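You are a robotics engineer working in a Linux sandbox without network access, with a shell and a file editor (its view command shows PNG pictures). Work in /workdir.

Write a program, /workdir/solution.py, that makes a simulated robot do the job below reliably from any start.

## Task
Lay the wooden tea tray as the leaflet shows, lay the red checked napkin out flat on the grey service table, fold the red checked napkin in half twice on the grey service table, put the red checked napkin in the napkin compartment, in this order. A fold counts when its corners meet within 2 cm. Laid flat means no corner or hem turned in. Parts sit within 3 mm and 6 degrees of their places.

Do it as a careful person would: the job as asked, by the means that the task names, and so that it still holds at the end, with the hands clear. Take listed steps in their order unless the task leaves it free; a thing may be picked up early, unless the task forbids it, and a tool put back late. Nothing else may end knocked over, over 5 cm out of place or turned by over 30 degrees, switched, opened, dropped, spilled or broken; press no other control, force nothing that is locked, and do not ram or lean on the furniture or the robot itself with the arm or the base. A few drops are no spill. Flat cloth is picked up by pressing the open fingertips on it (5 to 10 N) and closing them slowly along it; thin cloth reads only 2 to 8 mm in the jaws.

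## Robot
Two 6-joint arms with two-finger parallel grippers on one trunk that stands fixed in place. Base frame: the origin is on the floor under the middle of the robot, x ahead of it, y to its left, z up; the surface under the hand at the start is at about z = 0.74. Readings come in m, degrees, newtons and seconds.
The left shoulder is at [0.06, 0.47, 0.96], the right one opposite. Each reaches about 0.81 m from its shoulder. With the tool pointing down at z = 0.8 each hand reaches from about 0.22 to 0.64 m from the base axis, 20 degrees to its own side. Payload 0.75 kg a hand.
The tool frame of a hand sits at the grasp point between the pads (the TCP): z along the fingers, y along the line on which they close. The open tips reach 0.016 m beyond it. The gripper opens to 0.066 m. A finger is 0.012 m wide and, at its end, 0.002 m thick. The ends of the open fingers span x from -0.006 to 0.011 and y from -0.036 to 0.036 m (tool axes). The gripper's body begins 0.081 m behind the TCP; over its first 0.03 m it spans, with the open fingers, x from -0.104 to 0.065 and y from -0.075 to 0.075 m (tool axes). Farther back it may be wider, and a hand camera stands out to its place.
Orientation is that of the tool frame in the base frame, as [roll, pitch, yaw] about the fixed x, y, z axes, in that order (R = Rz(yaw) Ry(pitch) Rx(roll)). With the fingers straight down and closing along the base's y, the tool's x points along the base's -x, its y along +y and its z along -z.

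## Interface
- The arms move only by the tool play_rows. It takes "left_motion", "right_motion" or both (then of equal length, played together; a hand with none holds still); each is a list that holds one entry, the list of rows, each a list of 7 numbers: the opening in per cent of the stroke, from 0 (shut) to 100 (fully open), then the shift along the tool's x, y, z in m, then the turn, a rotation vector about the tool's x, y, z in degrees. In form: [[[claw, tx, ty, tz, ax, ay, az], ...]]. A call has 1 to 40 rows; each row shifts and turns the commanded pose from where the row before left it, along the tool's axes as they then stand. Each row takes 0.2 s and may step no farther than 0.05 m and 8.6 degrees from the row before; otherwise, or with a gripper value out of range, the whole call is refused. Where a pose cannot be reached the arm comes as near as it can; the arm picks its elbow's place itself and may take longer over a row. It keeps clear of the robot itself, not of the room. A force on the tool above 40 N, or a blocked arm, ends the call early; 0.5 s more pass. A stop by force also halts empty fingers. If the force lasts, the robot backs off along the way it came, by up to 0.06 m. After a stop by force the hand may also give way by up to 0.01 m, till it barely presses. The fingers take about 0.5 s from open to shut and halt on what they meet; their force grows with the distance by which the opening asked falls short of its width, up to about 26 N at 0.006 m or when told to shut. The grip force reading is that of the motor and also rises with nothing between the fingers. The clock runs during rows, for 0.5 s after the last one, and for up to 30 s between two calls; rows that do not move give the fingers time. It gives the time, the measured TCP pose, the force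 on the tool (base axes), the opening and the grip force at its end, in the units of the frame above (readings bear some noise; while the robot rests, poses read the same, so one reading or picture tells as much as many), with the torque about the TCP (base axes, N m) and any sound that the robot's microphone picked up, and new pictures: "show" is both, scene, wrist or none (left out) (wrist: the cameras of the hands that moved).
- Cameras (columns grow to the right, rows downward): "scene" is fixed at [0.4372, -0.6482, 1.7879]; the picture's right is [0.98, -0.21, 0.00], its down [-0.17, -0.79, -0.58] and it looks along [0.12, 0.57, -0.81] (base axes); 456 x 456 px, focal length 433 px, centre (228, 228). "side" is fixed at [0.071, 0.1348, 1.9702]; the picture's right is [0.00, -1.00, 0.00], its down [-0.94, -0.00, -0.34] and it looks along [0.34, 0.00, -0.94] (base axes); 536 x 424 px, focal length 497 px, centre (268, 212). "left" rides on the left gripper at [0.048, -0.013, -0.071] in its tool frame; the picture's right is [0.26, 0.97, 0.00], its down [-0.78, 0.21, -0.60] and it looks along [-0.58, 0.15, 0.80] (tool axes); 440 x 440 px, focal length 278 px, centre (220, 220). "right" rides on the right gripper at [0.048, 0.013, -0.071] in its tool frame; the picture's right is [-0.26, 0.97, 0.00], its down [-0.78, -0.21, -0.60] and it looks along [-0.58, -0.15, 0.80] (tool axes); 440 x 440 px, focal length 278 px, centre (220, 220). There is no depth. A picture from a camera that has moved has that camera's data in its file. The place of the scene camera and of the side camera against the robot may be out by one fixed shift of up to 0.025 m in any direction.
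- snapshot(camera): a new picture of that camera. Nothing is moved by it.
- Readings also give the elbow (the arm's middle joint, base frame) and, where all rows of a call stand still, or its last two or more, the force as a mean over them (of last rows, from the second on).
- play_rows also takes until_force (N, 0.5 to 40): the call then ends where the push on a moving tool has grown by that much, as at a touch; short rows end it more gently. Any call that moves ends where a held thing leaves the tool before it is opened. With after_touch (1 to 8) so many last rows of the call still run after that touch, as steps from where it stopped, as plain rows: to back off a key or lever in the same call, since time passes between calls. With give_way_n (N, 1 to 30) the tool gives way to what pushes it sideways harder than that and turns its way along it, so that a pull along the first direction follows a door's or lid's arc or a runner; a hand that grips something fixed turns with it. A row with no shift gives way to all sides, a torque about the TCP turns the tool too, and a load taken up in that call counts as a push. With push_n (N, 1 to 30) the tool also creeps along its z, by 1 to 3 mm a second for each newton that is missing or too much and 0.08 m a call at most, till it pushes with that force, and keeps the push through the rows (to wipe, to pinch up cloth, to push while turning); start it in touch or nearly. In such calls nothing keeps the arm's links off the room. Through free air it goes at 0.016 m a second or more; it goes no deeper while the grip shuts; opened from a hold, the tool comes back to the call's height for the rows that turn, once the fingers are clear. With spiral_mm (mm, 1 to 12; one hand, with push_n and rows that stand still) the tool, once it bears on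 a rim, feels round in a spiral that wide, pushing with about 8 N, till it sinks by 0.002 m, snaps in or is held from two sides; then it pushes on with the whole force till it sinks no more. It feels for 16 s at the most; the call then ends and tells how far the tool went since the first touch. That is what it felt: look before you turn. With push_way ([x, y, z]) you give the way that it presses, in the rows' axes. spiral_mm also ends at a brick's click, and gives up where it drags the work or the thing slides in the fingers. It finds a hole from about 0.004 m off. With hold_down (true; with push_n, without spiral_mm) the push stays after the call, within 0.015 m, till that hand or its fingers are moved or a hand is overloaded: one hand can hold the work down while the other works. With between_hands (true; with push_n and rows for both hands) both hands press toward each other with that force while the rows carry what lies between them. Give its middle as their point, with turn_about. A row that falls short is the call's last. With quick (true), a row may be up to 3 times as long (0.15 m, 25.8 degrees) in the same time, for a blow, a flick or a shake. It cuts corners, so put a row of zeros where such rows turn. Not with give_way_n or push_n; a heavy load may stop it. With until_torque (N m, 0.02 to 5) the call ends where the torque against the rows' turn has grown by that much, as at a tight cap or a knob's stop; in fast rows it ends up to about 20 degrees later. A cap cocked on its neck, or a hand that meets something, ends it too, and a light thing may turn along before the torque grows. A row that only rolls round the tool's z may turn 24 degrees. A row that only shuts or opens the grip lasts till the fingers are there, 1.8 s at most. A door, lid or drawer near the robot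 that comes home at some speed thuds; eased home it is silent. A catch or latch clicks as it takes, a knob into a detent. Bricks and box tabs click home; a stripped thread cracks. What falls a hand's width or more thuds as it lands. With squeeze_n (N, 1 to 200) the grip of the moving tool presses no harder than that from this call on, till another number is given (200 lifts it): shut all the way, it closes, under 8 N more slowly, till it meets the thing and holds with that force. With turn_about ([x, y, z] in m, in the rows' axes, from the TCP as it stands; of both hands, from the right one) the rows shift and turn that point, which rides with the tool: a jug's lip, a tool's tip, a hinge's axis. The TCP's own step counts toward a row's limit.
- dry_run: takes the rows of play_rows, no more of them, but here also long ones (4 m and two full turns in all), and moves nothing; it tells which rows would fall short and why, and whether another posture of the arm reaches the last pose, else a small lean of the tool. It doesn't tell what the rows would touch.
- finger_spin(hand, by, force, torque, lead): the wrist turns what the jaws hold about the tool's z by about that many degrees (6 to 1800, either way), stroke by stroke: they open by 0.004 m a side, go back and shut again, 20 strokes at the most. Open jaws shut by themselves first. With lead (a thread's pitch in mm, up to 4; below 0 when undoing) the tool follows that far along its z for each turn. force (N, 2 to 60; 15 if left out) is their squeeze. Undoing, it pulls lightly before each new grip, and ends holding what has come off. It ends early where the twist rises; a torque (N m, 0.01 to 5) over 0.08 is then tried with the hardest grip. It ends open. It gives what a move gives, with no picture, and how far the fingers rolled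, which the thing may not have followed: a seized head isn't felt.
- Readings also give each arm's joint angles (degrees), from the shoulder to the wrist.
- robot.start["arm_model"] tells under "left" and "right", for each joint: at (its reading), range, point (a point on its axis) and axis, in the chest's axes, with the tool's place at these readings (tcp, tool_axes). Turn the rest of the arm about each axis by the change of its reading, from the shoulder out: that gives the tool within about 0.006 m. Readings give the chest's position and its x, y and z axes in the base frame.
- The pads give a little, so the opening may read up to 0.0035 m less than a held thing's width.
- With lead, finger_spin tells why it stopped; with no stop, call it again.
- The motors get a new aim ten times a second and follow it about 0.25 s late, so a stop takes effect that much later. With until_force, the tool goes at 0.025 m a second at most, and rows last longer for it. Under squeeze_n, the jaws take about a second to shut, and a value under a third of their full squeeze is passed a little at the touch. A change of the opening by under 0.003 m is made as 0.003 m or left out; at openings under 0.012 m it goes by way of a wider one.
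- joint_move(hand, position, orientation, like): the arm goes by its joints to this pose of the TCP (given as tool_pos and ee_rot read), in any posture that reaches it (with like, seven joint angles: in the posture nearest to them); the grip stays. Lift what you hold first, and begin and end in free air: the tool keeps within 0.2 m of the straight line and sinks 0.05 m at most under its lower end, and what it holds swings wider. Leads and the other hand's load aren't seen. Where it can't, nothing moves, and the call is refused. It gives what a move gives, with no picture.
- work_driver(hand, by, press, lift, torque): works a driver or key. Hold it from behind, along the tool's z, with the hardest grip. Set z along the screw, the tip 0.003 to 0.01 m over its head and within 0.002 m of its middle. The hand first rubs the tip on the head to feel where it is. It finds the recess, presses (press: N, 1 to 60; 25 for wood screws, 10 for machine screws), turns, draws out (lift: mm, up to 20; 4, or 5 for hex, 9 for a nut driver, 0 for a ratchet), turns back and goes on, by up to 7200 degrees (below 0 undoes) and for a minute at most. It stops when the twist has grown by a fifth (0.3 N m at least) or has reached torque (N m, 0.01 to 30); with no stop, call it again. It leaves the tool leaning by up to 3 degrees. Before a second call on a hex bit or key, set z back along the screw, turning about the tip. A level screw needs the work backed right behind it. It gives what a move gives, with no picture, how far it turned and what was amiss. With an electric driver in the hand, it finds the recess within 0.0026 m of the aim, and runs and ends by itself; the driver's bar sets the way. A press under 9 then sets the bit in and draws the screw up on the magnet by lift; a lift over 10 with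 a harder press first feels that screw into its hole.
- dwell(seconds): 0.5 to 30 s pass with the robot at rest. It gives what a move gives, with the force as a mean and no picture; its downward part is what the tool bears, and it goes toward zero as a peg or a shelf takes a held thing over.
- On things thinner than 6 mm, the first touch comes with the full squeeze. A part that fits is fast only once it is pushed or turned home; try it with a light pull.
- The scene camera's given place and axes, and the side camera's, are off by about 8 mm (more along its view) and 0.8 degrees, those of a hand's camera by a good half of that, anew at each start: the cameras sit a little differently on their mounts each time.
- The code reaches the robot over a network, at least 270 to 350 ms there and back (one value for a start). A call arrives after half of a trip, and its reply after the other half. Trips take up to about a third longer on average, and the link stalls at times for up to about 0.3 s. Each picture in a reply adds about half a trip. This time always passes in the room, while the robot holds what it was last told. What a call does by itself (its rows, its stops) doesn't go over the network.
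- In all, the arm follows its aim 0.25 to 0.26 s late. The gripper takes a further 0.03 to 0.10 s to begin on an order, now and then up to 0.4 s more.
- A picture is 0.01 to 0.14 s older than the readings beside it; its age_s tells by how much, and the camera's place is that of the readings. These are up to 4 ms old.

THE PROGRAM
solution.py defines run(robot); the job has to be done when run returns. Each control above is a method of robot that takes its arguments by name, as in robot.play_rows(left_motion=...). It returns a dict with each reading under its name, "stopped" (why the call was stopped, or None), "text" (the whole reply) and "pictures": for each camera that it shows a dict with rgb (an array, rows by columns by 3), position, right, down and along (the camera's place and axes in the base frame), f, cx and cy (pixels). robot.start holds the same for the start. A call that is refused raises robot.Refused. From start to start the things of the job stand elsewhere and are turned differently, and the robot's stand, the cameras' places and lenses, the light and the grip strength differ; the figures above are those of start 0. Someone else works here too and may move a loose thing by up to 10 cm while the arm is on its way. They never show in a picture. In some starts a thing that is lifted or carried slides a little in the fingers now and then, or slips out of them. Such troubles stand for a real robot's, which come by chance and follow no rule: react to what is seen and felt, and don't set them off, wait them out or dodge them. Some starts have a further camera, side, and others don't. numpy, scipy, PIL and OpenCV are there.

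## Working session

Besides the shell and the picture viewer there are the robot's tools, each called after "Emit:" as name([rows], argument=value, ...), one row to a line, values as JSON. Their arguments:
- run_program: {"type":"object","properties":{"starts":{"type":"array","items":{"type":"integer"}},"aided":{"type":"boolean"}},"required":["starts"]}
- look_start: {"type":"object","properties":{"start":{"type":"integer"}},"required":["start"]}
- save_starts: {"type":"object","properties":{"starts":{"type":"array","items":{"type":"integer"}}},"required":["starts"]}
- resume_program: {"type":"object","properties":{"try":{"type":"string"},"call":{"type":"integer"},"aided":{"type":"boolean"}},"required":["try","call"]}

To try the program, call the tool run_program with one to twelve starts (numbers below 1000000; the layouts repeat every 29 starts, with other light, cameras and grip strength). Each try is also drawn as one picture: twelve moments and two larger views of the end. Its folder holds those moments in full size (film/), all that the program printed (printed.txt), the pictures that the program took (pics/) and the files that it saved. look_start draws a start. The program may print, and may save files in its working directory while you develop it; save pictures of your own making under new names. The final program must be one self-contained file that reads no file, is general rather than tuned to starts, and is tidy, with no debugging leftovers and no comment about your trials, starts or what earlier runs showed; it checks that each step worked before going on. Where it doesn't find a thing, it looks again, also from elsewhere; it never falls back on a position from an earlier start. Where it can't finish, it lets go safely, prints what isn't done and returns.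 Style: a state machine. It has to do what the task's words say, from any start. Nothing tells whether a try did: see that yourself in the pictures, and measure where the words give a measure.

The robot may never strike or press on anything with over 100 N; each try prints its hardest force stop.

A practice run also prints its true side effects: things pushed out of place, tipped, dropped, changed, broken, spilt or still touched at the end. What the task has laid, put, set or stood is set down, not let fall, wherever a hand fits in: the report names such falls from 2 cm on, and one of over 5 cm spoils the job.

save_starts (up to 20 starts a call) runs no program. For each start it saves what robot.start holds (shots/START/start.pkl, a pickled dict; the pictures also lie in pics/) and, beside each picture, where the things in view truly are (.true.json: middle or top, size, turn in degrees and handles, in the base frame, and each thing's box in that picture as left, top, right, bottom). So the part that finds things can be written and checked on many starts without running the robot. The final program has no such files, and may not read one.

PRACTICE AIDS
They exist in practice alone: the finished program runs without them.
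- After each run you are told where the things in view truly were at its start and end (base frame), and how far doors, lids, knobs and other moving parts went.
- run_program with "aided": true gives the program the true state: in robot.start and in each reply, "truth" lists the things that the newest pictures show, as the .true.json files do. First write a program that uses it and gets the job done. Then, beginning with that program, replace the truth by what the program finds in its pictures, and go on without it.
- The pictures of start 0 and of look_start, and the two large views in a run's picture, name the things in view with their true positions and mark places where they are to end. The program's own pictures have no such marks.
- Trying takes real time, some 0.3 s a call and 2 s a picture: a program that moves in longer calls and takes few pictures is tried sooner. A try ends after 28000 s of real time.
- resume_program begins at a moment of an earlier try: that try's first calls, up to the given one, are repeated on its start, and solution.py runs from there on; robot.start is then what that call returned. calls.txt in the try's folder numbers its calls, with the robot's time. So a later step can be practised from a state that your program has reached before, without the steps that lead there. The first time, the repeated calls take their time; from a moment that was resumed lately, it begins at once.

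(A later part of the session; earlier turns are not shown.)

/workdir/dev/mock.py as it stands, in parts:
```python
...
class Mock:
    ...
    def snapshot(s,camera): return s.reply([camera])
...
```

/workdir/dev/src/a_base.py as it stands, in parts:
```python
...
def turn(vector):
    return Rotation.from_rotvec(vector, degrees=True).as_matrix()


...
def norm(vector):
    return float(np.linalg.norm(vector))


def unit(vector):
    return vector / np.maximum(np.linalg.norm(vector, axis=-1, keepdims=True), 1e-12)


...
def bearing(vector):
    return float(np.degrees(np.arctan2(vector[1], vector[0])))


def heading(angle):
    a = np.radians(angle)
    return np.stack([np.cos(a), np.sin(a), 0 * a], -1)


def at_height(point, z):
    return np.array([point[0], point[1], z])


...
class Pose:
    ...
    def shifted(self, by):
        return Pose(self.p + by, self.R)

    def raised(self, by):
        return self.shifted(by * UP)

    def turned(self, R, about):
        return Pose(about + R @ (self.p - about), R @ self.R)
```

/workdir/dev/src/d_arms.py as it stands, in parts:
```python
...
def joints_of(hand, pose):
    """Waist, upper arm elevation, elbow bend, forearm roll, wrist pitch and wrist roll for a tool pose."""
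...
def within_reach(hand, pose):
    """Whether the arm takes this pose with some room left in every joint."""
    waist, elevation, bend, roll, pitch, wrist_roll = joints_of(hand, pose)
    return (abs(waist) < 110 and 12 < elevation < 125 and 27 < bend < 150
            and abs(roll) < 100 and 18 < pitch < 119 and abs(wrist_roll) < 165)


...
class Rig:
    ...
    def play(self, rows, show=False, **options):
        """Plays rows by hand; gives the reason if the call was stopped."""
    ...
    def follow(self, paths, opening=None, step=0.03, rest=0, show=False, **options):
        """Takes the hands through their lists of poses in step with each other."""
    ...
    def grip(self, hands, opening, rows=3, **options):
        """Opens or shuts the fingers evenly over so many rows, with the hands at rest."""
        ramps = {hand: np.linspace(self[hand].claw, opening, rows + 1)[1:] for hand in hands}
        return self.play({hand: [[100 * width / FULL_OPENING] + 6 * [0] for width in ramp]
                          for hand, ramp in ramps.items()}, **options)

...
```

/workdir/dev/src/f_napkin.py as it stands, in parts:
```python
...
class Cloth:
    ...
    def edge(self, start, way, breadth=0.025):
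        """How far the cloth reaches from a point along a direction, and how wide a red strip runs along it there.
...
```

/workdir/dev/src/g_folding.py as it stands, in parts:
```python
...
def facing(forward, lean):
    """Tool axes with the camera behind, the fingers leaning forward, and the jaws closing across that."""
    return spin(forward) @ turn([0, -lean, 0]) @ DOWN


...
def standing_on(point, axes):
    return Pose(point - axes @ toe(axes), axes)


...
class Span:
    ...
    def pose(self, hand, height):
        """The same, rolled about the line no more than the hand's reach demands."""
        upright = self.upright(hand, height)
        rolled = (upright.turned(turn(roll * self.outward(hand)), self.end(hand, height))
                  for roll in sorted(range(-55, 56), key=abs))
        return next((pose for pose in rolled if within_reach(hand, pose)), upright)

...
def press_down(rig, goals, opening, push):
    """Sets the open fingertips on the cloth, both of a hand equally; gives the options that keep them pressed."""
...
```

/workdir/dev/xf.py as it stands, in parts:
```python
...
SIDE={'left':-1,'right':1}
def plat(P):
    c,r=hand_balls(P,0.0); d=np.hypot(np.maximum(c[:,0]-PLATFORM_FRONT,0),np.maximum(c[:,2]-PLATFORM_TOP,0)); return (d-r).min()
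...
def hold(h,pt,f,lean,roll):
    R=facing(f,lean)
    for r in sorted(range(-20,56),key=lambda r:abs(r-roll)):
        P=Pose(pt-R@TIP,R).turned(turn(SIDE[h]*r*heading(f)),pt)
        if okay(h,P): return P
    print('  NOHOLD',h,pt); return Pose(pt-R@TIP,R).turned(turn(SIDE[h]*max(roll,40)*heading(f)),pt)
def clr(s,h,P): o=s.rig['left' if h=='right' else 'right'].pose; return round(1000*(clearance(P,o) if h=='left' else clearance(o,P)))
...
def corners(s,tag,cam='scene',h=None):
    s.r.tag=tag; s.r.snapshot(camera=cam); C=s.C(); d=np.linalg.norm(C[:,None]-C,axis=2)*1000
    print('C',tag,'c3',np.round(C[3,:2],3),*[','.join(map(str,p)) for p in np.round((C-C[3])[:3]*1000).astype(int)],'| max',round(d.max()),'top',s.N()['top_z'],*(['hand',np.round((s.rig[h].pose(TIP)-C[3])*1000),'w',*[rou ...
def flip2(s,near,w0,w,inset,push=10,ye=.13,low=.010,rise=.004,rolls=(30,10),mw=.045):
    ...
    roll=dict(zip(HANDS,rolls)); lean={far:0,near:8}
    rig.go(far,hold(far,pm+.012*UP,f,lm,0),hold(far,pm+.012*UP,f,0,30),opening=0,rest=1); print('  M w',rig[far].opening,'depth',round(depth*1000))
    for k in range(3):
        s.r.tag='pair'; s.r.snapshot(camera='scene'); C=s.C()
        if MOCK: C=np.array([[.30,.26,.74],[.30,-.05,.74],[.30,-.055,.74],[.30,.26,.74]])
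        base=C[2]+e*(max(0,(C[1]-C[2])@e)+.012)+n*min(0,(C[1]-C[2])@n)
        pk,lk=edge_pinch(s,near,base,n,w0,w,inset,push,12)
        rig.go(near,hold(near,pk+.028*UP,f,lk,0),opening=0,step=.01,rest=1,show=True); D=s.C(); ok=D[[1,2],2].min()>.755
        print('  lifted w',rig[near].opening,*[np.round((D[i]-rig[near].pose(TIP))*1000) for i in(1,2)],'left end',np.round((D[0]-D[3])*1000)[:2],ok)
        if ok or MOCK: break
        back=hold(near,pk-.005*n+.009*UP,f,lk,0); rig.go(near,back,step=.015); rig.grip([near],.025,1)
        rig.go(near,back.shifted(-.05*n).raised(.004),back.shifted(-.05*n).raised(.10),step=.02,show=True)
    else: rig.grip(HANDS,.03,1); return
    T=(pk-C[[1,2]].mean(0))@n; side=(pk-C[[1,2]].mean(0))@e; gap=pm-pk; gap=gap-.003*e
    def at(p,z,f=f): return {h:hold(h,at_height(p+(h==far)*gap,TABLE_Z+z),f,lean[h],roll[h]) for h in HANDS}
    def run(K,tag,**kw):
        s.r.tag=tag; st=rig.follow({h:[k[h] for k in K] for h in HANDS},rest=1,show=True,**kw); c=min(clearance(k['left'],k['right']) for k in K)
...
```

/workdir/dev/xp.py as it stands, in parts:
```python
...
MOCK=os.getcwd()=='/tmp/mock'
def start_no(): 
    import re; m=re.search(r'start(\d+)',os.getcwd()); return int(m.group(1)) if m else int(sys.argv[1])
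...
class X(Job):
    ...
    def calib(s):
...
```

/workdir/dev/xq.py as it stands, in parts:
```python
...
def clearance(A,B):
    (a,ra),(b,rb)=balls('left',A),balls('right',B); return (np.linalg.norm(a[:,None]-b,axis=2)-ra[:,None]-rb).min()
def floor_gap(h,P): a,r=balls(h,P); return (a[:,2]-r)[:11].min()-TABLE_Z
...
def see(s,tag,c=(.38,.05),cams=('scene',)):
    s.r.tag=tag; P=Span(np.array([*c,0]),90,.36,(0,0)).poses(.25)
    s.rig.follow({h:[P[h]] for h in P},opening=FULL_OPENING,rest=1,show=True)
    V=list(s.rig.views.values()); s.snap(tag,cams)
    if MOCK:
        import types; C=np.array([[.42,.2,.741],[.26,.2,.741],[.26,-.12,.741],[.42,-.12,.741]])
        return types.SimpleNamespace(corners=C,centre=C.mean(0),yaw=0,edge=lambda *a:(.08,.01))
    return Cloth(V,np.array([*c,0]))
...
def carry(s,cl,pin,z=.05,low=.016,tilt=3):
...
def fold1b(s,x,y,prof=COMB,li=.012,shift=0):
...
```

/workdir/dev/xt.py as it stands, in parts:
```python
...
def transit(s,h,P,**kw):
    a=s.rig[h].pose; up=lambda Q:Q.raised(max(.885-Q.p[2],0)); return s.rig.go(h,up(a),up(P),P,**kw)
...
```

```bash
cd /workdir/dev; cat > xg.py <<'E'
"""the flip, third go: scoops with short tails"""
from xf import *
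def holdp(h,pt,f,lean,roll):
    R=facing(f,lean); return Pose(pt-R@TIP,R).turned(turn(SIDE[h]*roll*heading(f)),pt)
def fine(h,P): return within_reach(h,P) and joints_of(h,P)[2]>35 and joints_of(h,P)[4]>22 and plat(P)>.012 and floor_gap(h,P)>.012
def opts(h,pts,f,want):
    o=[((l-want[0])**2+.4*(r-want[1])**2,l,r) for l in range(-20,41,5) for r in range(-5,46,5)]
    return [(c,l,r,[holdp(h,p,f,l,r) for p in pts]) for c,l,r in sorted(o) if all(fine(h,holdp(h,p,f,l,r)) for p in pts)]
def solve(pts,f,want,gap=.014):
    """pts: by hand, lists of points that share one attitude"""
    A,B=[opts(h,pts[h],f,want[h]) for h in HANDS]
    for _,i,j in sorted((a[0]+b[0],i,j) for i,a in enumerate(A) for j,b in enumerate(B))[:1500]:
        if clearance(A[i][3][0],B[j][3][0])>gap: return {'left':A[i][1:3],'right':B[j][1:3]}
    print('  NOPAIR',len(A),len(B),pts); return {h:(O[0][1:3] if O else want[h]) for h,O in zip(HANDS,(A,B))}
def scoop_pose(h,edge,n,pin,w,lean,drop):
    ax=np.cross(UP,n); inner=at_height(edge+pin*n,TABLE_Z+.002)
    for lean in range(lean,45):
        G=standing_on(inner-w/2*n,facing(bearing(n)-90,lean)).turned(turn(-np.degrees(drop/w)*ax),inner)
        if all(fine(h,P) for P in(G,G.shifted((w/2+.01)*n),G.raised(.04))): return G,lean
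    print('  NOLEAN'); return G,lean
def scoop(s,h,G,n,w,push,extra=.006,ids=()):
    rig=s.rig; c=clr(s,h,G); t=toe(G.R); transit(s,h,G.raised(.04),opening=w,rest=1,show=True)
    pressed=press_down(rig,{h:G},w,push); p0=rig[h].pose(t); roll=np.degrees(rig[h].pose.R[:,1]@n*rig[h].pose.R[2,1]); s.r.snapshot(camera=h); C=s.C()
    widths=np.r_[np.linspace(w,.0125,7),.004,.004]; d=rig[h].pose.R.T@n; rig[h].direction[1]=-1
    st=rig.play({h:[[100*b/FULL_OPENING*(b>.01),*d*((a-b)/2+extra/2*(i<2)),0,0,0] for i,(a,b) in enumerate(zip(widths,widths[1:]))]},**pressed); p1=rig[h].pose(t)
    print('  scoop',h,'clr',c,'land %.1f z %.1f roll %.1f'%((p0-G(t))@n*1000,(p0[2]-.74)*1000,roll),'pin',[round((p0-C[i])@n*1000+w*500) for i in ids],'slid %.1f w %.1f'%((p1-p0)@n*1000-w*500,rig[h].opening*1000),(st or '')[:40])
    return at_height(rig[h].pose(TIP),TABLE_Z)
def flip3(s,near,pin,drop,push,ye,out=.016,low=.010,rise=.004,ahead=.012,wo=.02):
    rig=s.rig; far=HANDS[near=='left']; cl=see(s,'F1 done',(.37,.1),('scene',)); C=s.C(); w=pin+out
    print('F1',np.round((C[0]-C[3])*1000),np.round((C[1]-C[2])*1000),'c2',C[2])
    for h in HANDS: transit(s,h,hold(h,np.array([.36,-.2*SIDE[h]+.03,.93]),0,0,10))
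    C[:,2]=TABLE_Z; MC=np.array([[.30,.26,.74],[.30,-.05,.74],[.30,-.055,.74],[.30,.26,.74]])
    if MOCK: C=MC
    n=unit(C[[0,3]].mean(0)-C[[1,2]].mean(0)); e=np.cross(n,UP); f=bearing(e); K=C[[1,2]].mean(0)
    depth=cl.edge(K+.035*n+.03*e,e,.012)[0]+.03 if not MOCK else .16
    M=K+(depth-.013)*e; M=M-n*(cl.edge(M-.01*e+.06*n,-n,.008)[0]-.06 if not MOCK else 0)
    s.r.tag='M'; GM,lm=scoop_pose(far,M,n,pin,w,0,drop); pm=scoop(s,far,GM,n,w,push)
    for k in range(3):
        s.r.tag='pair'; s.r.snapshot(camera='scene'); C=s.C() if not MOCK else MC
        base=C[2]+e*(max(0,(C[1]-C[2])@e)+.011)+n*(C[1]-C[2])@n/2*n if 0 else C[2]+e*(max(0,(C[1]-C[2])@e)+.011)+((C[1]-C[2])@n)/2*n
        G,lk=scoop_pose(near,base,n,pin,w,16,drop)
        if k==0:
            pt=pm+.012*UP; O=opts(far,[pt],f,(0,15)); cs=[min(clearance(*((o[3][0],Q) if far=='left' else (Q,o[3][0]))) for Q in(G,G.raised(.04),G.shifted(w/2*n),G.raised(.1))) for o in O]
            i=next((i for i,c in enumerate(cs) if c>.014),int(np.argmax(cs))); rig.go(far,holdp(far,pt,f,lm,0),O[i][3][0],opening=0,rest=1); print('  M w',rig[far].opening,'depth',round(depth*1000),'lean',lm,O[i][1:3]); want={far:O[i][1:3],near:(lk,0)}
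        pk=scoop(s,near,G,n,w,push,ids=(1,2))
        rig.go(near,holdp(near,pk+.03*UP,f,lk,0),opening=0,step=.01,rest=1,show=True); D=s.C(); tip=rig[near].pose(TIP); ok=D[[1,2],2].min()>.748 and norm(D[1]-D[2])<.025
        print('  lifted w',rig[near].opening,*[np.round((D[i]-tip)*1000) for i in(1,2)],'left end',np.round((D[0]-D[3])*1000)[:2],ok)
        if ok or MOCK: break
        back=holdp(near,pk+.008*UP,f,lk,0); rig.go(near,back,step=.015); rig.grip([near],.02,1)
        rig.go(near,back.shifted(-.03*n).raised(.004),back.shifted(-.03*n).raised(.10),step=.02,show=True); drop+=.001
    else: rig.grip(HANDS,.03,1); return
    T=pin; side=(pk-C[[1,2]].mean(0))@e; gap=pm-pk-.002*e
    def at(p,z,more=()):
        nonlocal want
        pts={h:[at_height(p+(h==far)*gap,TABLE_Z+z)+m for m in(0*UP,*more)] for h in HANDS}; want=solve(pts,f,want)
        return {h:holdp(h,pts[h][0],f,*want[h]) for h in HANDS}
    def run(K,tag,**kw):
        s.r.tag=tag; st=rig.follow({h:[k[h] for k in K] for h in HANDS},rest=1,show=True,**kw); c=min(clearance(k['left'],k['right']) for k in K)
        t=[l for l in s.r.log[-1]['text'].split('\n') if 'short by' in l]
        if st or c<.012 or t: print('  !',tag,round(c*1000),(st or '')[:80],[x[:10]+x[55:120] for x in t])
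    L=C[[0,3]].mean(0); drag=max(L[1]-T-ye,0); P=pk-drag*n
    run([at(pk,.03),at(pk-drag/2*n+.01*n,.09),at(P+.075*n,.15)],'up',step=.02); corners(s,'up',h=near)
    C=s.C() if not MOCK else C-drag*n; end=C[[0,3]].mean(0)-T*n+side*e; comb=((T+ahead)*n+rise*UP,(T+ahead+.005)*n+.04*UP)
    K=[at(end-d*n,z) for d,z in((.11,.13),(.06,.095),(.025,.05))]+[at(end-.006*n,.02,comb),at(end,low,comb)]; print('  end',want)
    run(K,'flip',step=.015); corners(s,'low',h=near)
    K={h:P.shifted(wo/2*P.R[:,1]*np.sign(P.R[2,1])) for h,P in K[-1].items()}
    run([K],'open',opening=wo); corners(s,'open',h=near)
    run([{h:K[h].shifted(comb[0]) for h in HANDS}],'comb',step=.008); corners(s,'comb',h=near)
    run([{h:K[h].shifted(v) for h in HANDS} for v in(comb[1],T*n+.12*UP)],'out',step=.015)
    cl=see(s,'F2 done',(.38,.06),()); corners(s,'F2 done'); return cl
E
cat > ../solution.py <<'E'
import sys; sys.path.insert(0,'/workdir/dev')
from harness import wrap as hwrap
from xg import *
V={9:('right',.018,.003,10),17:('left',.018,.003,10),21:('right',.025,.003,10),25:('left',.025,.003,10),37:('right',.025,.002,14),38:('left',.025,.002,14),
   44:('right',.018,.002,14),46:('left',.018,.002,14),50:('right',.022,.004,14),54:('left',.022,.004,14),69:('right',.032,.003,12),70:('left',.032,.003,12)}
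def main(robot):
    s=X(robot); s.calib(); rig=s.rig; k=start_no(); v=V[k]; print(v)
    fold1b(s,.44,.115 if v[0]=='right' else .105,shift=-.0025)
    cl=flip3(s,*v,ye=.115 if v[0]=='right' else .05)
    if cl: carry(s,cl,.018)
    print('done')
run=hwrap(main)
E
for k in 9 17; do python3 mock.py $k; grep "NO\|!\|end {\|scoop\|M w" /tmp/mock/out.txt | cut -c1-200 ; done; grep -n "shift" xq.py | cut -c1-200 | tail -3
```

```text
done | real 2
calls 60 time 129.40000000000003
  NOLEAN
  scoop left clr 84 land -0.4 z -0.6 roll 5.0 pin [] slid 2.9 w 2.0 
  M w 0.002 depth 160 lean 44 (5, 20)
  scoop right clr 29 land -0.6 z -2.6 roll 5.2 pin [91, 17] slid 3.8 w 2.0 
  end {'left': (10, 35), 'right': (20, 25)}
done | real 2
calls 61 time 130.60000000000002
  scoop right clr 233 land -3.5 z -3.3 roll 5.2 pin [] slid 3.7 w 2.0 
  M w 0.002 depth 160 lean 1 (-10, 25)
  scoop left clr 11 land 2.9 z -3.1 roll 4.8 pin [56, -18] slid 4.3 w 2.0 
  end {'left': (10, 15), 'right': (-5, 45)}
107:    rig.go(h,G.raised(.04).shifted(-nudge*n),opening=w)
109:        A=flat.turned(turn(3*ax),inner); pressed=press_down(rig,{h:A.shifted(-nudge*n)},w,3)
112:            if err>.001: rig.go(h,rig[h].pose.shifted((err+.001)*n),step=.005,rest=1,**pressed)
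```

```bash
cd /workdir/dev; sed -i 's/MC=np.array(\[\[.30,.26,.74\],\[.30,-.05,.74\],\[.30,-.055,.74\],\[.30,.26,.74\]\])/MC=np.array([[.30,.26,.74],[.30,-.05,.74],[.30,-.055,.74],[.30,.26,.74]])+[0,.04*(near=="right"),0]/' xg.py; sed -i "s/.115 if v\[0\]=='right' else .105,shift=-.0025/.145 if v[0]=='right' else .105,shift=.0025/; s/else .05)/else .04)/" ../solution.py;  for k in 9 17 50; do python3 mock.py $k; grep "NO\|!\|end {\|scoop\|M w" /tmp/mock/out.txt | cut -c1-200 ; done
```

```text
done | real 2
calls 60 time 129.20000000000005
  scoop left clr 89 land -0.7 z -0.2 roll 5.0 pin [] slid 3.4 w 2.0 
  M w 0.002 depth 160 lean 29 (0, 20)
  scoop right clr 33 land -2.7 z -2.9 roll 5.2 pin [129, 55] slid 3.8 w 2.0 
  end {'left': (10, 35), 'right': (20, 25)}
done | real 2
calls 61 time 130.20000000000005
  scoop right clr 233 land -3.5 z -3.3 roll 5.2 pin [] slid 3.7 w 2.0 
  M w 0.002 depth 160 lean 1 (-10, 25)
  scoop left clr 11 land 2.9 z -3.1 roll 4.8 pin [56, -18] slid 4.3 w 2.0 
  end {'left': (15, 10), 'right': (-5, 40)}
done | real 2
calls 61 time 129.00000000000003
  scoop left clr 90 land -1.1 z -0.6 roll 5.9 pin [] slid 3.5 w 2.0 
  M w 0.002 depth 160 lean 30 (0, 15)
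  scoop right clr 30 land -2.6 z -3.2 roll 6.2 pin [42, 34] slid 3.8 w 2.0 
  end {'left': (5, 35), 'right': (15, 25)}
```

Emit:
run_program(starts=[9,17,21,25,37,38,44,46,50,54,69,70], aided=true)

```text
start 9: the program ran to its end; ended at 139 s after 68 calls; force stops 0; side effects: bt napkin is still touched; picture: runs/018_start9/film.png
truly, at the start (base frame, m): small steel teapot middle [0.533, 0.534, 0.78], turned -125.0 degrees; tea infuser middle [0.425, 0.307, 0.764], turned 35.0 degrees; teapot lid middle [0.285, 0.337, 0.755], turned 0.0 degrees; clay cup middle [0.36, 0.516, 0.771], turned 153.0 degrees; red checked napkin middle [0.439, 0.065, 0.74], its own corners [[0.236, 0.186, 0.741], [0.317, -0.126, 0.741], [0.631, -0.052, 0.741], [0.55, 0.261, 0.741]], 100% lying open; grey service table top [0.57, 0.09, 0.74], turned -90.0 degrees; napkin compartment top [0.369, -0.255, 0.746], turned -90.0 degrees; wooden tea tray middle [0.438, -0.255, 0.753], turned -90.0 degrees
truly, at the end (base frame, m): small steel teapot middle [0.533, 0.534, 0.78], turned -125.0 degrees; tea infuser middle [0.455, 0.331, 0.764], turned 51.0 degrees; teapot lid middle [0.285, 0.337, 0.755], turned 0.0 degrees; clay cup middle [0.36, 0.516, 0.771], turned 153.0 degrees; red checked napkin middle [0.378, 0.137, 0.743], its own corners [[0.291, 0.293, 0.741], [0.333, -0.017, 0.744], [0.304, -0.02, 0.741], [0.312, 0.302, 0.741]], 49% lying open; grey service table top [0.57, 0.09, 0.74], turned -90.0 degrees; napkin compartment top [0.369, -0.255, 0.746], turned -90.0 degrees; wooden tea tray middle [0.438, -0.255, 0.753], turned -90.0 degrees; tea tray leaflet middle [0.774, -0.092, 0.873], turned -92.0 degrees
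done | real 405

start 17: the program ran to its end; ended at 128 s after 65 calls; force stops 0; side effects: bt napkin is still touched; picture: runs/018_start17/film.png
truly, at the start (base frame, m): small steel teapot middle [0.604, 0.325, 0.78], turned -82.0 degrees; tea infuser middle [0.387, 0.353, 0.764], turned -89.0 degrees; teapot lid middle [0.368, 0.518, 0.755], turned 15.0 degrees; clay cup middle [0.497, 0.596, 0.771], turned 27.0 degrees; red checked napkin middle [0.412, 0.103, 0.74], its own corners [[0.209, 0.225, 0.74], [0.289, -0.088, 0.741], [0.604, -0.014, 0.741], [0.523, 0.299, 0.741]], 100% lying open; grey service table top [0.57, 0.09, 0.74], turned -90.0 degrees; napkin compartment top [0.369, -0.255, 0.746], turned -90.0 degrees; wooden tea tray middle [0.438, -0.255, 0.753], turned -90.0 degrees
truly, at the end (base frame, m): small steel teapot middle [0.604, 0.325, 0.78], turned -82.0 degrees; tea infuser middle [0.387, 0.353, 0.764], turned -89.0 degrees; teapot lid middle [0.368, 0.518, 0.755], turned 15.0 degrees; clay cup middle [0.497, 0.596, 0.771], turned 27.0 degrees; red checked napkin middle [0.373, 0.096, 0.742], its own corners [[0.28, 0.252, 0.741], [0.317, -0.06, 0.753], [0.302, -0.06, 0.741], [0.304, 0.26, 0.741]], 51% lying open; grey service table top [0.57, 0.09, 0.74], turned -90.0 degrees; napkin compartment top [0.369, -0.255, 0.746], turned -90.0 degrees; wooden tea tray middle [0.438, -0.255, 0.753], turned -90.0 degrees; tea tray leaflet middle [0.781, -0.093, 0.873], turned -87.0 degrees
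done | real 378

start 21: the program ran to its end; ended at 155 s after 63 calls; force stops 0; side effects: none; picture: runs/018_start21/film.png
truly, at the start (base frame, m): small steel teapot middle [0.552, 0.508, 0.78], turned -7.0 degrees; tea infuser middle [0.471, 0.34, 0.764], turned 47.0 degrees; teapot lid middle [0.632, 0.29, 0.755], turned 68.0 degrees; clay cup middle [0.289, 0.48, 0.771], turned 123.0 degrees; red checked napkin middle [0.453, 0.127, 0.74], its own corners [[0.279, 0.287, 0.741], [0.294, -0.035, 0.741], [0.617, -0.027, 0.741], [0.602, 0.296, 0.741]], 100% lying open; grey service table top [0.57, 0.09, 0.74], turned -90.0 degrees; napkin compartment top [0.369, -0.255, 0.746], turned -90.0 degrees; wooden tea tray middle [0.438, -0.255, 0.753], turned -90.0 degrees
truly, at the end (base frame, m): small steel teapot middle [0.552, 0.508, 0.78], turned -7.0 degrees; tea infuser middle [0.471, 0.34, 0.764], turned 47.0 degrees; teapot lid middle [0.632, 0.29, 0.755], turned 68.0 degrees; clay cup middle [0.289, 0.48, 0.771], turned 123.0 degrees; red checked napkin middle [0.364, -0.25, 0.75], its own corners [[0.282, -0.166, 0.747], [0.303, -0.176, 0.758], [0.278, -0.211, 0.747], [0.297, -0.17, 0.747]], 27% lying open; grey service table top [0.57, 0.09, 0.74], turned -90.0 degrees; napkin compartment top [0.369, -0.255, 0.746], turned -90.0 degrees; wooden tea tray middle [0.438, -0.255, 0.753], turned -90.0 degrees; locking collar middle [0.405, -0.82, 0.747], turned -90.0 degrees; arm hub middle [0.495, -0.775, 0.752], turned -90.0 degrees
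done | real 424

start 25: the program ran to its end; ended at 138 s after 65 calls; force stops 0; side effects: bt napkin is still touched; picture: runs/018_start25/film.png
truly, at the start (base frame, m): small steel teapot middle [0.621, 0.435, 0.78], turned 65.0 degrees; tea infuser middle [0.486, 0.322, 0.764], turned 172.0 degrees; teapot lid middle [0.316, 0.312, 0.755], turned 99.0 degrees; clay cup middle [0.493, 0.578, 0.771], turned -99.0 degrees; red checked napkin middle [0.468, 0.088, 0.74], its own corners [[0.337, 0.285, 0.741], [0.276, -0.033, 0.741], [0.592, -0.1, 0.741], [0.653, 0.217, 0.741]], 100% lying open; grey service table top [0.57, 0.09, 0.74], turned -90.0 degrees; napkin compartment top [0.369, -0.255, 0.746], turned -90.0 degrees; wooden tea tray middle [0.438, -0.255, 0.753], turned -90.0 degrees
truly, at the end (base frame, m): small steel teapot middle [0.621, 0.435, 0.78], turned 65.0 degrees; tea infuser middle [0.486, 0.322, 0.764], turned 172.0 degrees; teapot lid middle [0.316, 0.312, 0.755], turned 99.0 degrees; clay cup middle [0.493, 0.578, 0.771], turned -99.0 degrees; red checked napkin middle [0.376, 0.107, 0.743], its own corners [[0.281, 0.256, 0.741], [0.321, -0.028, 0.742], [0.313, -0.033, 0.741], [0.323, 0.25, 0.741]], 49% lying open; grey service table top [0.57, 0.09, 0.74], turned -90.0 degrees; napkin compartment top [0.369, -0.255, 0.746], turned -90.0 degrees; wooden tea tray middle [0.438, -0.255, 0.753], turned -90.0 degrees; tea tray leaflet middle [0.766, -0.18, 0.873], turned -101.0 degrees
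done | real 407

start 37: the program ran to its end; ended at 138 s after 54 calls; force stops 0; side effects: none; picture: runs/018_start37/film.png
truly, at the start (base frame, m): small steel teapot middle [0.56, 0.443, 0.78], turned 32.0 degrees; tea infuser middle [0.292, 0.388, 0.764], turned -69.0 degrees; teapot lid middle [0.387, 0.442, 0.755], turned -68.0 degrees; clay cup middle [0.42, 0.318, 0.771], turned -158.0 degrees; red checked napkin middle [0.433, 0.08, 0.741], its own corners [[0.254, 0.235, 0.741], [0.279, -0.087, 0.741], [0.601, -0.069, 0.744], [0.576, 0.253, 0.741]], 100% lying open; grey service table top [0.52, 0.04, 0.74], turned -90.0 degrees; napkin compartment top [0.319, -0.305, 0.746], turned -90.0 degrees; wooden tea tray middle [0.388, -0.305, 0.753], turned -90.0 degrees
truly, at the end (base frame, m): small steel teapot middle [0.56, 0.443, 0.78], turned 32.0 degrees; tea infuser middle [0.292, 0.388, 0.764], turned -69.0 degrees; teapot lid middle [0.387, 0.442, 0.755], turned -68.0 degrees; clay cup middle [0.436, 0.338, 0.771], turned -137.0 degrees; red checked napkin middle [0.373, 0.083, 0.743], its own corners [[0.298, 0.175, 0.741], [0.319, 0.177, 0.746], [0.314, 0.16, 0.746], [0.309, 0.169, 0.741]], 27% lying open; grey service table top [0.52, 0.04, 0.74], turned -90.0 degrees; napkin compartment top [0.319, -0.305, 0.746], turned -90.0 degrees; wooden tea tray middle [0.388, -0.305, 0.753], turned -90.0 degrees; tea tray leaflet middle [0.704, -0.167, 0.873], turned -83.0 degrees
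done | real 382

start 38: the program ran to its end; ended at 129 s after 63 calls; force stops 0; side effects: bt napkin is still touched; picture: runs/018_start38/film.png
truly, at the start (base frame, m): small steel teapot middle [0.533, 0.534, 0.78], turned -125.0 degrees; tea infuser middle [0.425, 0.307, 0.764], turned 35.0 degrees; teapot lid middle [0.285, 0.337, 0.755], turned 0.0 degrees; clay cup middle [0.36, 0.516, 0.771], turned 153.0 degrees; red checked napkin middle [0.439, 0.065, 0.74], its own corners [[0.236, 0.186, 0.741], [0.317, -0.126, 0.741], [0.631, -0.052, 0.741], [0.55, 0.261, 0.741]], 100% lying open; grey service table top [0.57, 0.09, 0.74], turned -90.0 degrees; napkin compartment top [0.369, -0.255, 0.746], turned -90.0 degrees; wooden tea tray middle [0.438, -0.255, 0.753], turned -90.0 degrees
truly, at the end (base frame, m): small steel teapot middle [0.533, 0.534, 0.78], turned -125.0 degrees; tea infuser middle [0.425, 0.307, 0.764], turned 35.0 degrees; teapot lid middle [0.285, 0.337, 0.755], turned 0.0 degrees; clay cup middle [0.36, 0.516, 0.771], turned 153.0 degrees; red checked napkin middle [0.379, 0.102, 0.742], its own corners [[0.293, 0.259, 0.741], [0.313, -0.051, 0.744], [0.31, -0.05, 0.741], [0.305, 0.262, 0.741]], 50% lying open; grey service table top [0.57, 0.09, 0.74], turned -90.0 degrees; napkin compartment top [0.369, -0.255, 0.746], turned -90.0 degrees; wooden tea tray middle [0.438, -0.255, 0.753], turned -90.0 degrees; tea tray leaflet middle [0.774, -0.092, 0.873], turned -92.0 degrees
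done | real 405

start 44: the program ran to its end; ended at 133 s after 63 calls; force stops 1, the hardest at 40 N; side effects: bt napkin is still touched; picture: runs/018_start44/film.png
truly, at the start (base frame, m): small steel teapot middle [0.591, 0.38, 0.78], turned -140.0 degrees; tea infuser middle [0.345, 0.328, 0.764], turned -103.0 degrees; teapot lid middle [0.457, 0.404, 0.755], turned -177.0 degrees; clay cup middle [0.439, 0.546, 0.771], turned 44.0 degrees; red checked napkin middle [0.467, 0.069, 0.74], its own corners [[0.267, 0.196, 0.741], [0.339, -0.119, 0.741], [0.655, -0.053, 0.746], [0.583, 0.262, 0.741]], 100% lying open; grey service table top [0.57, 0.09, 0.74], turned -90.0 degrees; napkin compartment top [0.369, -0.255, 0.746], turned -90.0 degrees; wooden tea tray middle [0.438, -0.255, 0.753], turned -90.0 degrees
truly, at the end (base frame, m): small steel teapot middle [0.591, 0.38, 0.78], turned -140.0 degrees; teapot lid middle [0.457, 0.404, 0.755], turned -177.0 degrees; clay cup middle [0.439, 0.546, 0.771], turned 44.0 degrees; red checked napkin middle [0.384, 0.129, 0.743], its own corners [[0.291, 0.283, 0.741], [0.332, -0.029, 0.757], [0.333, -0.031, 0.741], [0.305, 0.286, 0.741]], 49% lying open; grey service table top [0.57, 0.09, 0.74], turned -90.0 degrees; napkin compartment top [0.369, -0.255, 0.746], turned -90.0 degrees; wooden tea tray middle [0.438, -0.255, 0.753], turned -90.0 degrees; tea tray leaflet middle [0.745, -0.227, 0.873], turned -87.0 degrees
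done | real 389

start 46: the program ran to its end; ended at 142 s after 68 calls; force stops 0; side effects: bt napkin is still touched; picture: runs/018_start46/film.png
truly, at the start (base frame, m): small steel teapot middle [0.604, 0.325, 0.78], turned -82.0 degrees; tea infuser middle [0.387, 0.353, 0.764], turned -89.0 degrees; teapot lid middle [0.368, 0.518, 0.755], turned 15.0 degrees; clay cup middle [0.497, 0.596, 0.771], turned 27.0 degrees; red checked napkin middle [0.412, 0.103, 0.74], its own corners [[0.209, 0.225, 0.74], [0.289, -0.088, 0.741], [0.604, -0.014, 0.741], [0.523, 0.299, 0.741]], 100% lying open; grey service table top [0.57, 0.09, 0.74], turned -90.0 degrees; napkin compartment top [0.369, -0.255, 0.746], turned -90.0 degrees; wooden tea tray middle [0.438, -0.255, 0.753], turned -90.0 degrees
truly, at the end (base frame, m): small steel teapot middle [0.604, 0.325, 0.78], turned -82.0 degrees; tea infuser middle [0.387, 0.353, 0.764], turned -89.0 degrees; teapot lid middle [0.368, 0.518, 0.755], turned 15.0 degrees; clay cup middle [0.497, 0.596, 0.771], turned 27.0 degrees; red checked napkin middle [0.359, 0.074, 0.742], its own corners [[0.25, 0.218, 0.741], [0.319, -0.088, 0.757], [0.314, -0.083, 0.742], [0.272, 0.226, 0.741]], 50% lying open; grey service table top [0.57, 0.09, 0.74], turned -90.0 degrees; napkin compartment top [0.369, -0.255, 0.746], turned -90.0 degrees; wooden tea tray middle [0.438, -0.255, 0.753], turned -90.0 degrees; tea tray leaflet middle [0.781, -0.093, 0.873], turned -87.0 degrees
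done | real 458

start 50: the program ran to its end; ended at 135 s after 66 calls; force stops 2, the hardest at 40 N; side effects: bt napkin is still touched; picture: runs/018_start50/film.png
truly, at the start (base frame, m): small steel teapot middle [0.552, 0.508, 0.78], turned -7.0 degrees; tea infuser middle [0.471, 0.34, 0.764], turned 47.0 degrees; teapot lid middle [0.632, 0.29, 0.755], turned 68.0 degrees; clay cup middle [0.289, 0.48, 0.771], turned 123.0 degrees; red checked napkin middle [0.453, 0.127, 0.74], its own corners [[0.279, 0.287, 0.741], [0.294, -0.035, 0.741], [0.617, -0.027, 0.741], [0.602, 0.296, 0.741]], 100% lying open; grey service table top [0.57, 0.09, 0.74], turned -90.0 degrees; napkin compartment top [0.369, -0.255, 0.746], turned -90.0 degrees; wooden tea tray middle [0.438, -0.255, 0.753], turned -90.0 degrees; tea tray leaflet middle [0.768, 0.002, 0.873], turned -86.0 degrees
truly, at the end (base frame, m): small steel teapot middle [0.552, 0.508, 0.78], turned -7.0 degrees; tea infuser middle [0.471, 0.34, 0.764], turned 47.0 degrees; teapot lid middle [0.632, 0.29, 0.755], turned 68.0 degrees; clay cup middle [0.289, 0.48, 0.771], turned 123.0 degrees; red checked napkin middle [0.37, 0.139, 0.742], its own corners [[0.28, 0.29, 0.741], [0.29, -0.014, 0.75], [0.295, -0.004, 0.741], [0.312, 0.306, 0.741]], 52% lying open; grey service table top [0.57, 0.09, 0.74], turned -90.0 degrees; napkin compartment top [0.369, -0.255, 0.746], turned -90.0 degrees; wooden tea tray middle [0.438, -0.255, 0.753], turned -90.0 degrees; tea tray leaflet middle [0.768, 0.002, 0.873], turned -86.0 degrees
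done | real 387

start 54: the program ran to its end; ended at 138 s after 63 calls; force stops 0; side effects: bt napkin is still touched; picture: runs/018_start54/film.png
truly, at the start (base frame, m): small steel teapot middle [0.621, 0.435, 0.78], turned 65.0 degrees; tea infuser middle [0.486, 0.322, 0.764], turned 172.0 degrees; teapot lid middle [0.316, 0.312, 0.755], turned 99.0 degrees; clay cup middle [0.493, 0.578, 0.771], turned -99.0 degrees; red checked napkin middle [0.468, 0.088, 0.74], its own corners [[0.337, 0.285, 0.741], [0.276, -0.033, 0.741], [0.592, -0.1, 0.741], [0.653, 0.217, 0.741]], 100% lying open; grey service table top [0.57, 0.09, 0.74], turned -90.0 degrees; napkin compartment top [0.369, -0.255, 0.746], turned -90.0 degrees; wooden tea tray middle [0.438, -0.255, 0.753], turned -90.0 degrees
truly, at the end (base frame, m): small steel teapot middle [0.621, 0.435, 0.78], turned 65.0 degrees; tea infuser middle [0.486, 0.322, 0.764], turned 172.0 degrees; teapot lid middle [0.316, 0.312, 0.755], turned 99.0 degrees; clay cup middle [0.493, 0.578, 0.771], turned -99.0 degrees; red checked napkin middle [0.373, 0.109, 0.743], its own corners [[0.288, 0.268, 0.741], [0.319, -0.039, 0.741], [0.304, -0.04, 0.741], [0.303, 0.271, 0.741]], 51% lying open; grey service table top [0.57, 0.09, 0.74], turned -90.0 degrees; napkin compartment top [0.369, -0.255, 0.746], turned -90.0 degrees; wooden tea tray middle [0.438, -0.255, 0.753], turned -90.0 degrees; tea tray leaflet middle [0.766, -0.18, 0.873], turned -101.0 degrees
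done | real 529

start 69: the program ran to its end; ended at 171 s after 71 calls; force stops 0; side effects: none; picture: runs/018_start69/film.png
truly, at the start (base frame, m): small steel teapot middle [0.554, 0.366, 0.78], turned 119.0 degrees; tea infuser middle [0.407, 0.376, 0.764], turned -174.0 degrees; teapot lid middle [0.228, 0.207, 0.755], turned -99.0 degrees; clay cup middle [0.293, 0.43, 0.771], turned -39.0 degrees; red checked napkin middle [0.421, 0.075, 0.74], its own corners [[0.322, 0.29, 0.741], [0.212, -0.014, 0.741], [0.514, -0.13, 0.741], [0.624, 0.174, 0.741]], 100% lying open; grey service table top [0.52, 0.04, 0.74], turned -90.0 degrees; napkin compartment top [0.319, -0.305, 0.746], turned -90.0 degrees; wooden tea tray middle [0.388, -0.305, 0.753], turned -90.0 degrees; tea tray leaflet middle [0.698, -0.271, 0.873], turned -88.0 degrees
truly, at the end (base frame, m): small steel teapot middle [0.554, 0.366, 0.78], turned 119.0 degrees; tea infuser middle [0.407, 0.376, 0.764], turned -174.0 degrees; teapot lid middle [0.255, 0.209, 0.755], turned -107.0 degrees; clay cup middle [0.293, 0.43, 0.771], turned -39.0 degrees; red checked napkin middle [0.322, -0.296, 0.751], its own corners [[0.237, -0.226, 0.747], [0.259, -0.222, 0.758], [0.246, -0.238, 0.75], [0.25, -0.227, 0.747]], 27% lying open; grey service table top [0.52, 0.04, 0.74], turned -90.0 degrees; napkin compartment top [0.319, -0.305, 0.746], turned -90.0 degrees; wooden tea tray middle [0.388, -0.305, 0.753], turned -90.0 degrees; arm hub middle [0.445, -0.825, 0.752], turned -90.0 degrees
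done | real 514

start 70: the program ran to its end; ended at 183 s after 85 calls; force stops 0; side effects: none; picture: runs/018_start70/film.png
truly, at the start (base frame, m): small steel teapot middle [0.331, 0.482, 0.78], turned 155.0 degrees; tea infuser middle [0.491, 0.342, 0.764], turned 35.0 degrees; teapot lid middle [0.369, 0.279, 0.755], turned -64.0 degrees; clay cup middle [0.28, 0.373, 0.771], turned -2.0 degrees; red checked napkin middle [0.395, 0.083, 0.74], its own corners [[0.233, 0.255, 0.741], [0.226, -0.068, 0.741], [0.548, -0.082, 0.741], [0.556, 0.241, 0.741]], 100% lying open; grey service table top [0.52, 0.09, 0.74], turned -90.0 degrees; napkin compartment top [0.319, -0.255, 0.746], turned -90.0 degrees; wooden tea tray middle [0.388, -0.255, 0.753], turned -90.0 degrees; tea tray leaflet middle [0.727, -0.086, 0.873], turned -83.0 degrees
truly, at the end (base frame, m): small steel teapot middle [0.331, 0.482, 0.78], turned 155.0 degrees; tea infuser middle [0.491, 0.342, 0.764], turned 35.0 degrees; teapot lid middle [0.369, 0.279, 0.755], turned -64.0 degrees; clay cup middle [0.28, 0.373, 0.771], turned -2.0 degrees; red checked napkin middle [0.306, -0.246, 0.749], its own corners [[0.22, -0.167, 0.758], [0.233, -0.192, 0.761], [0.222, -0.216, 0.753], [0.234, -0.167, 0.747]], 29% lying open; grey service table top [0.52, 0.09, 0.74], turned -90.0 degrees; napkin compartment top [0.319, -0.255, 0.746], turned -90.0 degrees; wooden tea tray middle [0.388, -0.255, 0.753], turned -90.0 degrees; arm hub middle [0.445, -0.775, 0.752], turned -90.0 degrees; locking collar middle [0.355, -0.82, 0.747], turned -90.0 degrees
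done | real 519
```

```bash
cd /workdir/runs; for k in 9 21 37 44 50 69 17 25 38 46 54 70; do echo "== $k $(grep -v "^start\|^F1 done\|^F2 done\|^R F1\|^  down\|^  press\|^  shut\|^  lifted r\|^done\|^C up\|^C open\|^  end" 018_start$k/out.txt | tr -s ' ' | sed 's/| max/m/; s/ top.*hand/ h/' | cut -c1-110)"; done
```

```text
== 9 ('right', 0.018, 0.003, 10)
F1 [-10. 4. 0.] [-1. 5. 1.] c2 [ 0.301 -0.015 0.741]
 scoop left clr 89 land -0.2 z 1.5 roll 5.2 pin [] slid -8.8 w 7.6 
 M w 0.0012 depth 157 lean 29 (-5, 20)
 scoop right clr 38 land 0.7 z 4.2 roll 5.2 pin [18, 19] slid 3.2 w 2.0 
 lifted w 0.0 [ 5. -18. -23.] [-13. -15. -23.] left end [-10. 1.] False
 scoop right clr 26 land -0.8 z 4.7 roll 7.3 pin [18, 16] slid 4.1 w 1.2 
 lifted w 0.0008 [-17. 0. -4.] [-36. -16. -21.] left end [-12. -1.] False
 scoop right clr 22 land -0.2 z 5.3 roll 8.6 pin [14, 22] slid -0.5 w 4.8 
 lifted w 0.0016 [-16. -1. -5.] [-38. -22. -25.] left end [-15. -5.] False
== 21 ('right', 0.025, 0.003, 10)
F1 [-14. 7. 0.] [-5. 1. 0.] c2 [ 0.303 -0.007 0.741]
 scoop left clr 92 land -0.3 z 1.4 roll 4.2 pin [] slid -10.1 w 8.9 
 M w 0.0019 depth 158 lean 26 (0, 30)
 scoop right clr 37 land -2.0 z -0.9 roll 4.0 pin [21, 23] slid 4.7 w 2.2 
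 lifted w 0.0022 [-8. 2. 3.] [-3. 2. 14.] left end [-14. 5.] True
C low c3 [0.331 0.154] -11,8,0 4,-33,16 9,-38,25 m 56 h [ 12. -36. 11.] w 22 22
C comb c3 [0.33 0.154] -12,8,0 11,-4,11 12,-7,5 m 29 h [13. 10. 16.] w 200 203
C F2 done c3 [0.33 0.154] -12,8,0 11,-4,11 12,-7,5 m 29 top 0.763
R C done -6,24 16,15 -9,-20 10,20 m 45 top 0.768
== 37 ('right', 0.025, 0.002, 14)
F1 [-12. 4. 0.] [-5. 4. 0.] c2 [ 0.299 -0.012 0.741]
 scoop left clr 92 land -0.8 z 2.7 roll 2.7 pin [] slid -7.1 w 2.2 
 M w 0.0019 depth 159 lean 23 (0, 25)
 scoop right clr 31 land -0.1 z 3.8 roll 3.1 pin [18, 20] slid 6.9 w 1.9 
 lifted w 0.0019 [-10. 0. 11.] [-7. -1. 10.] left end [-11. 3.] True
C low c3 [0.307 0.157] -11,6,0 8,-33,21 11,-33,19 m 49 h [ 20. -28. 13.] w 19 19
C comb c3 [0.309 0.168] -11,6,0 14,10,3 8,-5,4 m 25 h [13. 8. 17.] w 198 198
C F2 done c3 [0.309 0.168] -11,6,0 14,10,3 8,-5,4 m 25 top 0.761
no pinch3
== 44 ('right', 0.018, 0.002, 14)
F1 [-6. 7. 0.] [-2. 7. 1.] c2 [ 0.305 -0.017 0.741]
 scoop left clr 93 land -0.0 z 2.7 roll 3.6 pin [] slid -11.1 w 1.6 
 M w 0.0015 depth 160 lean 29 (-5, 25)
 scoop right clr 38 land -1.0 z 3.7 roll 3.1 pin [16, 19] slid 5.8 w 0.4 
 lifted w 0.0006 [-8. 1. 1.] [-10. -15. -21.] left end [-6. 4.] False
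 scoop right clr 36 land 1.0 z 4.3 roll 4.9 pin [14, 25] slid 6.8 w 2.5 
 lifted w 0.0016 [-15. 3. 11.] [-12. -13. -15.] left end [-7. 4.] False
 scoop right clr 33 land -0.4 z 4.9 roll 6.5 pin [14, 22] slid -15.5 w 19.9 stopped in row 5 (right hand): the
 lifted w 0.0018 [-21. 2. 10.] [-17. -9. -35.] left end [-14. -3.] False
== 50 ('right', 0.022, 0.004, 14)
F1 [-9. 8. 0.] [-7. 5. 0.] c2 [ 0.304 -0.009 0.741]
 scoop left clr 90 land -2.0 z 3.7 roll 6.0 pin [] slid -14.6 w 0.0 
 M w 0.0 depth 160 lean 31 (-5, 25)
 scoop right clr 39 land -2.3 z -0.7 roll 6.2 pin [17, 21] slid -16.0 w 16.8 stopped in row 5 (right hand): th
 lifted w 0.0008 [-13. 1. 11.] [-18. -7. -35.] left end [-32. -16.] False
 scoop right clr 45 land 0.6 z -0.2 roll 7.4 pin [25, 21] slid 5.4 w 1.6 
 lifted w 0.0016 [-26. 5. 16.] [-19. -6. -20.] left end [-32. -16.] False
 scoop right clr 43 land 2.0 z 0.3 roll 9.1 pin [30, 19] slid -16.4 w 26.8 stopped in row 4 (right hand): the 
 lifted w 0.0016 [-18. 2. 19.] [-16. -5. -31.] left end [-32. -16.] False
== 69 ('right', 0.032, 0.003, 12)
F1 [-7. 6. 0.] [-3. 5. 1.] c2 [ 0.3 -0.011 0.741]
 scoop left clr 96 land 0.8 z 4.8 roll 3.6 pin [] slid -10.1 w 4.2 
 M w 0.0019 depth 158 lean 22 (-5, 25)
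 scoop right clr 42 land -0.4 z 1.5 roll 3.6 pin [29, 32] slid 6.6 w 1.6 
 lifted w 0.0016 [-3. 2. -2.] [ -7. -18. -24.] left end [-13. 1.] False
 scoop right clr 18 land -0.2 z 1.9 roll 4.8 pin [27, 39] slid 4.9 w 2.7 
 lifted w 0.0022 [-11. 1. 7.] [-14. -4. 11.] left end [-13. 1.] True
 NOPAIR 93 0 {'left': [array([0.43, 0.12, 0.75]), array([0.43 , 0.164, 0.754]), array([0.43 , 0.169, 0.79 ])],
C low c3 [0.321 0.182] -13,3,0 14,-32,17 8,-35,20 m 48 h [ 25. -33. 13.] w 19 22
C comb c3 [0.319 0.182] -13,2,0 8,6,11 -2,3,12 m 24 h [25. 19. 18.] w 199 202
C F2 done c3 [0.319 0.182] -13,3,1 8,7,10 -4,5,4 m 23 top 0.785
R C done -11,6 11,10 -2,-6 2,5 m 25 top 0.793
== 17 ('left', 0.018, 0.003, 10)
F1 [-9. 6. 0.] [-7. 6. 0.] c2 [ 0.308 -0.058 0.741]
 scoop right clr 239 land -1.1 z 0.4 roll 4.9 pin [] slid 0.4 w 2.8 
 M w 0.0008 depth 158 lean 1 (-5, 20)
 scoop left clr 15 land 1.9 z 1.9 roll 5.1 pin [19, 22] slid -4.6 w 4.8 
 lifted w 0.0008 [-8. -3. 6.] [-19. -24. -16.] left end [-13. 2.] False
 scoop left clr 20 land -2.9 z 2.6 roll 6.9 pin [16, 14] slid -4.0 w 0.8 
 lifted w 0.0006 [-14. -3. 6.] [-28. -24. -16.] left end [-23. -6.] False
 scoop left clr 32 land -3.0 z 2.8 roll 8.4 pin [15, 16] slid -5.9 w 1.4 
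 lifted w 0.0011 [-10. -2. 6.] [-31. -24. -15.] left end [-24. -8.] False
== 25 ('left', 0.025, 0.003, 10)
F1 [-23. 22. 0.] [0. 4. 1.] c2 [ 0.296 -0.046 0.741]
 scoop right clr 231 land -0.5 z 3.1 roll 4.5 pin [] slid 2.7 w 1.5 
 M w 0.0015 depth 160 lean 2 (-10, 40)
 scoop left clr 13 land 0.5 z 2.6 roll 4.4 pin [26, 25] slid -6.0 w 1.8 
 lifted w 0.0021 [-7. 4. -2.] [-24. -23. -16.] left end [-42. 6.] False
 scoop left clr 11 land -0.4 z 3.0 roll 5.7 pin [23, 30] slid -6.8 w 6.6 
 lifted w 0.0018 [-13. 2. 8.] [-33. -18. -16.] left end [-42. 6.] False
 scoop left clr 14 land 0.2 z 3.3 roll 6.8 pin [30, 21] slid -6.0 w 6.6 
 lifted w 0.0018 [-9. 3. 4.] [-28. -25. -16.] left end [-42. 6.] False
== 38 ('left', 0.025, 0.002, 14)
F1 [-7. 5. 0.] [0. 4. 1.] c2 [ 0.293 -0.054 0.741]
 scoop right clr 233 land -0.5 z 3.1 roll 2.9 pin [] slid 0.6 w 1.9 
 M w 0.0017 depth 164 lean 3 (-5, 35)
 scoop left clr 16 land -0.4 z 1.2 roll 2.7 pin [23, 23] slid -7.5 w 1.6 
 lifted w 0.0014 [-13. 1. -3.] [-27. -20. -11.] left end [-12. -3.] False
 scoop left clr 16 land -0.7 z 1.8 roll 4.3 pin [24, 24] slid -7.6 w 3.8 
 lifted w 0.0019 [-11. 1. -1.] [-20. -22. -11.] left end [-12. -4.] False
 scoop left clr 16 land -1.5 z 2.2 roll 5.6 pin [23, 24] slid -8.7 w 4.2 
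 lifted w 0.0011 [-23. -2. 10.] [-23. -12. -8.] left end [-12. -4.] False
== 46 ('left', 0.018, 0.002, 14)
F1 [-8. 10. 0.] [-7. 8. 0.] c2 [ 0.304 -0.056 0.741]
 scoop right clr 236 land -0.4 z -0.4 roll 3.3 pin [] slid 1.1 w 2.3 
 M w 0.0018 depth 160 lean 1 (-5, 30)
 scoop left clr 16 land -2.1 z 3.0 roll 3.3 pin [16, 21] slid -9.5 w 1.5 
 lifted w 0.0 [-11. -12. -2.] [-21. -24. -11.] left end [-9. 6.] False
 NOLEAN
 scoop left clr 64 land 3.3 z 3.9 roll 4.3 pin [19, 22] slid -1.3 w 1.8 
 lifted w 0.0018 [-7. -2. 13.] [-7. -2. -4.] left end [-20. -6.] False
 NOLEAN
 scoop left clr 61 land 3.4 z 4.2 roll 6.4 pin [21, 22] slid -6.4 w 1.6 
 lifted w 0.0017 [-7. -2. 14.] [-9. -2. -5.] left end [-22. -8.] False
== 54 ('left', 0.022, 0.004, 14)
F1 [-8. 4. 0.] [0. 4. 1.] c2 [ 0.296 -0.048 0.741]
 scoop right clr 238 land -0.6 z 1.7 roll 5.9 pin [] slid 1.9 w 7.0 
 M w 0.0013 depth 160 lean 0 (-10, 25)
 scoop left clr 14 land 0.2 z 4.0 roll 5.8 pin [21, 23] slid -8.6 w 6.8 
 lifted w 0.0016 [-7. 4. -3.] [-22. -10. -11.] left end [-9. 2.] False
 scoop left clr 5 land 0.2 z 4.3 roll 7.4 pin [23, 23] slid -8.5 w 6.5 
 lifted w 0.0018 [-11. 3. -0.] [-31. -10. -12.] left end [-13. -1.] False
 scoop left clr 8 land -1.8 z 5.0 roll 8.8 pin [20, 21] slid -9.4 w 1.8 
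 lifted w 0.0016 [-9. 4. -1.] [-26. -12. -9.] left end [-15. -3.] False
== 70 ('left', 0.032, 0.003, 12)
F1 [-9. 4. -1.] [-1. 3. 1.] c2 [ 0.297 -0.049 0.741]
 scoop right clr 222 land -1.0 z 1.6 roll 3.4 pin [] slid 3.8 w 1.9 
 M w 0.0016 depth 163 lean 7 (-10, 25)
 scoop left clr 15 land -1.0 z 2.9 roll 3.5 pin [30, 32] slid -4.7 w 3.2 
 lifted w 0.0019 [-11. 1. -2.] [-23. -19. -14.] left end [-10. 2.] False
 scoop left clr 11 land 1.0 z 3.6 roll 4.8 pin [31, 35] slid -4.1 w 2.2 
 lifted w 0.0019 [-9. -0. 1.] [-19. -40. -16.] left end [-10. 2.] False
 scoop left clr 8 land -0.7 z 4.1 roll 5.9 pin [25, 38] slid -6.4 w 2.2 
 lifted w 0.0019 [-11. -1. 5.] [-17. 0. 4.] left end [-11. 2.] True
C low c3 [0.29 0.088] -19,2,0 -2,-49,18 -8,-48,20 m 57 h [ 7. -48. 12.] w 19 16
C comb c3 [0.29 0.088] -19,2,0 -13,-26,13 -22,-37,5 m 43 h [ 5. -11. 16.] w 200 197
C F2 done c3 [0.29 0.088] -18,2,0 -13,-26,13 -22,-37,5 m 43 top 0.76
R C done -8,24 5,-1 -6,-24 6,24 m 51 top 0.77
```

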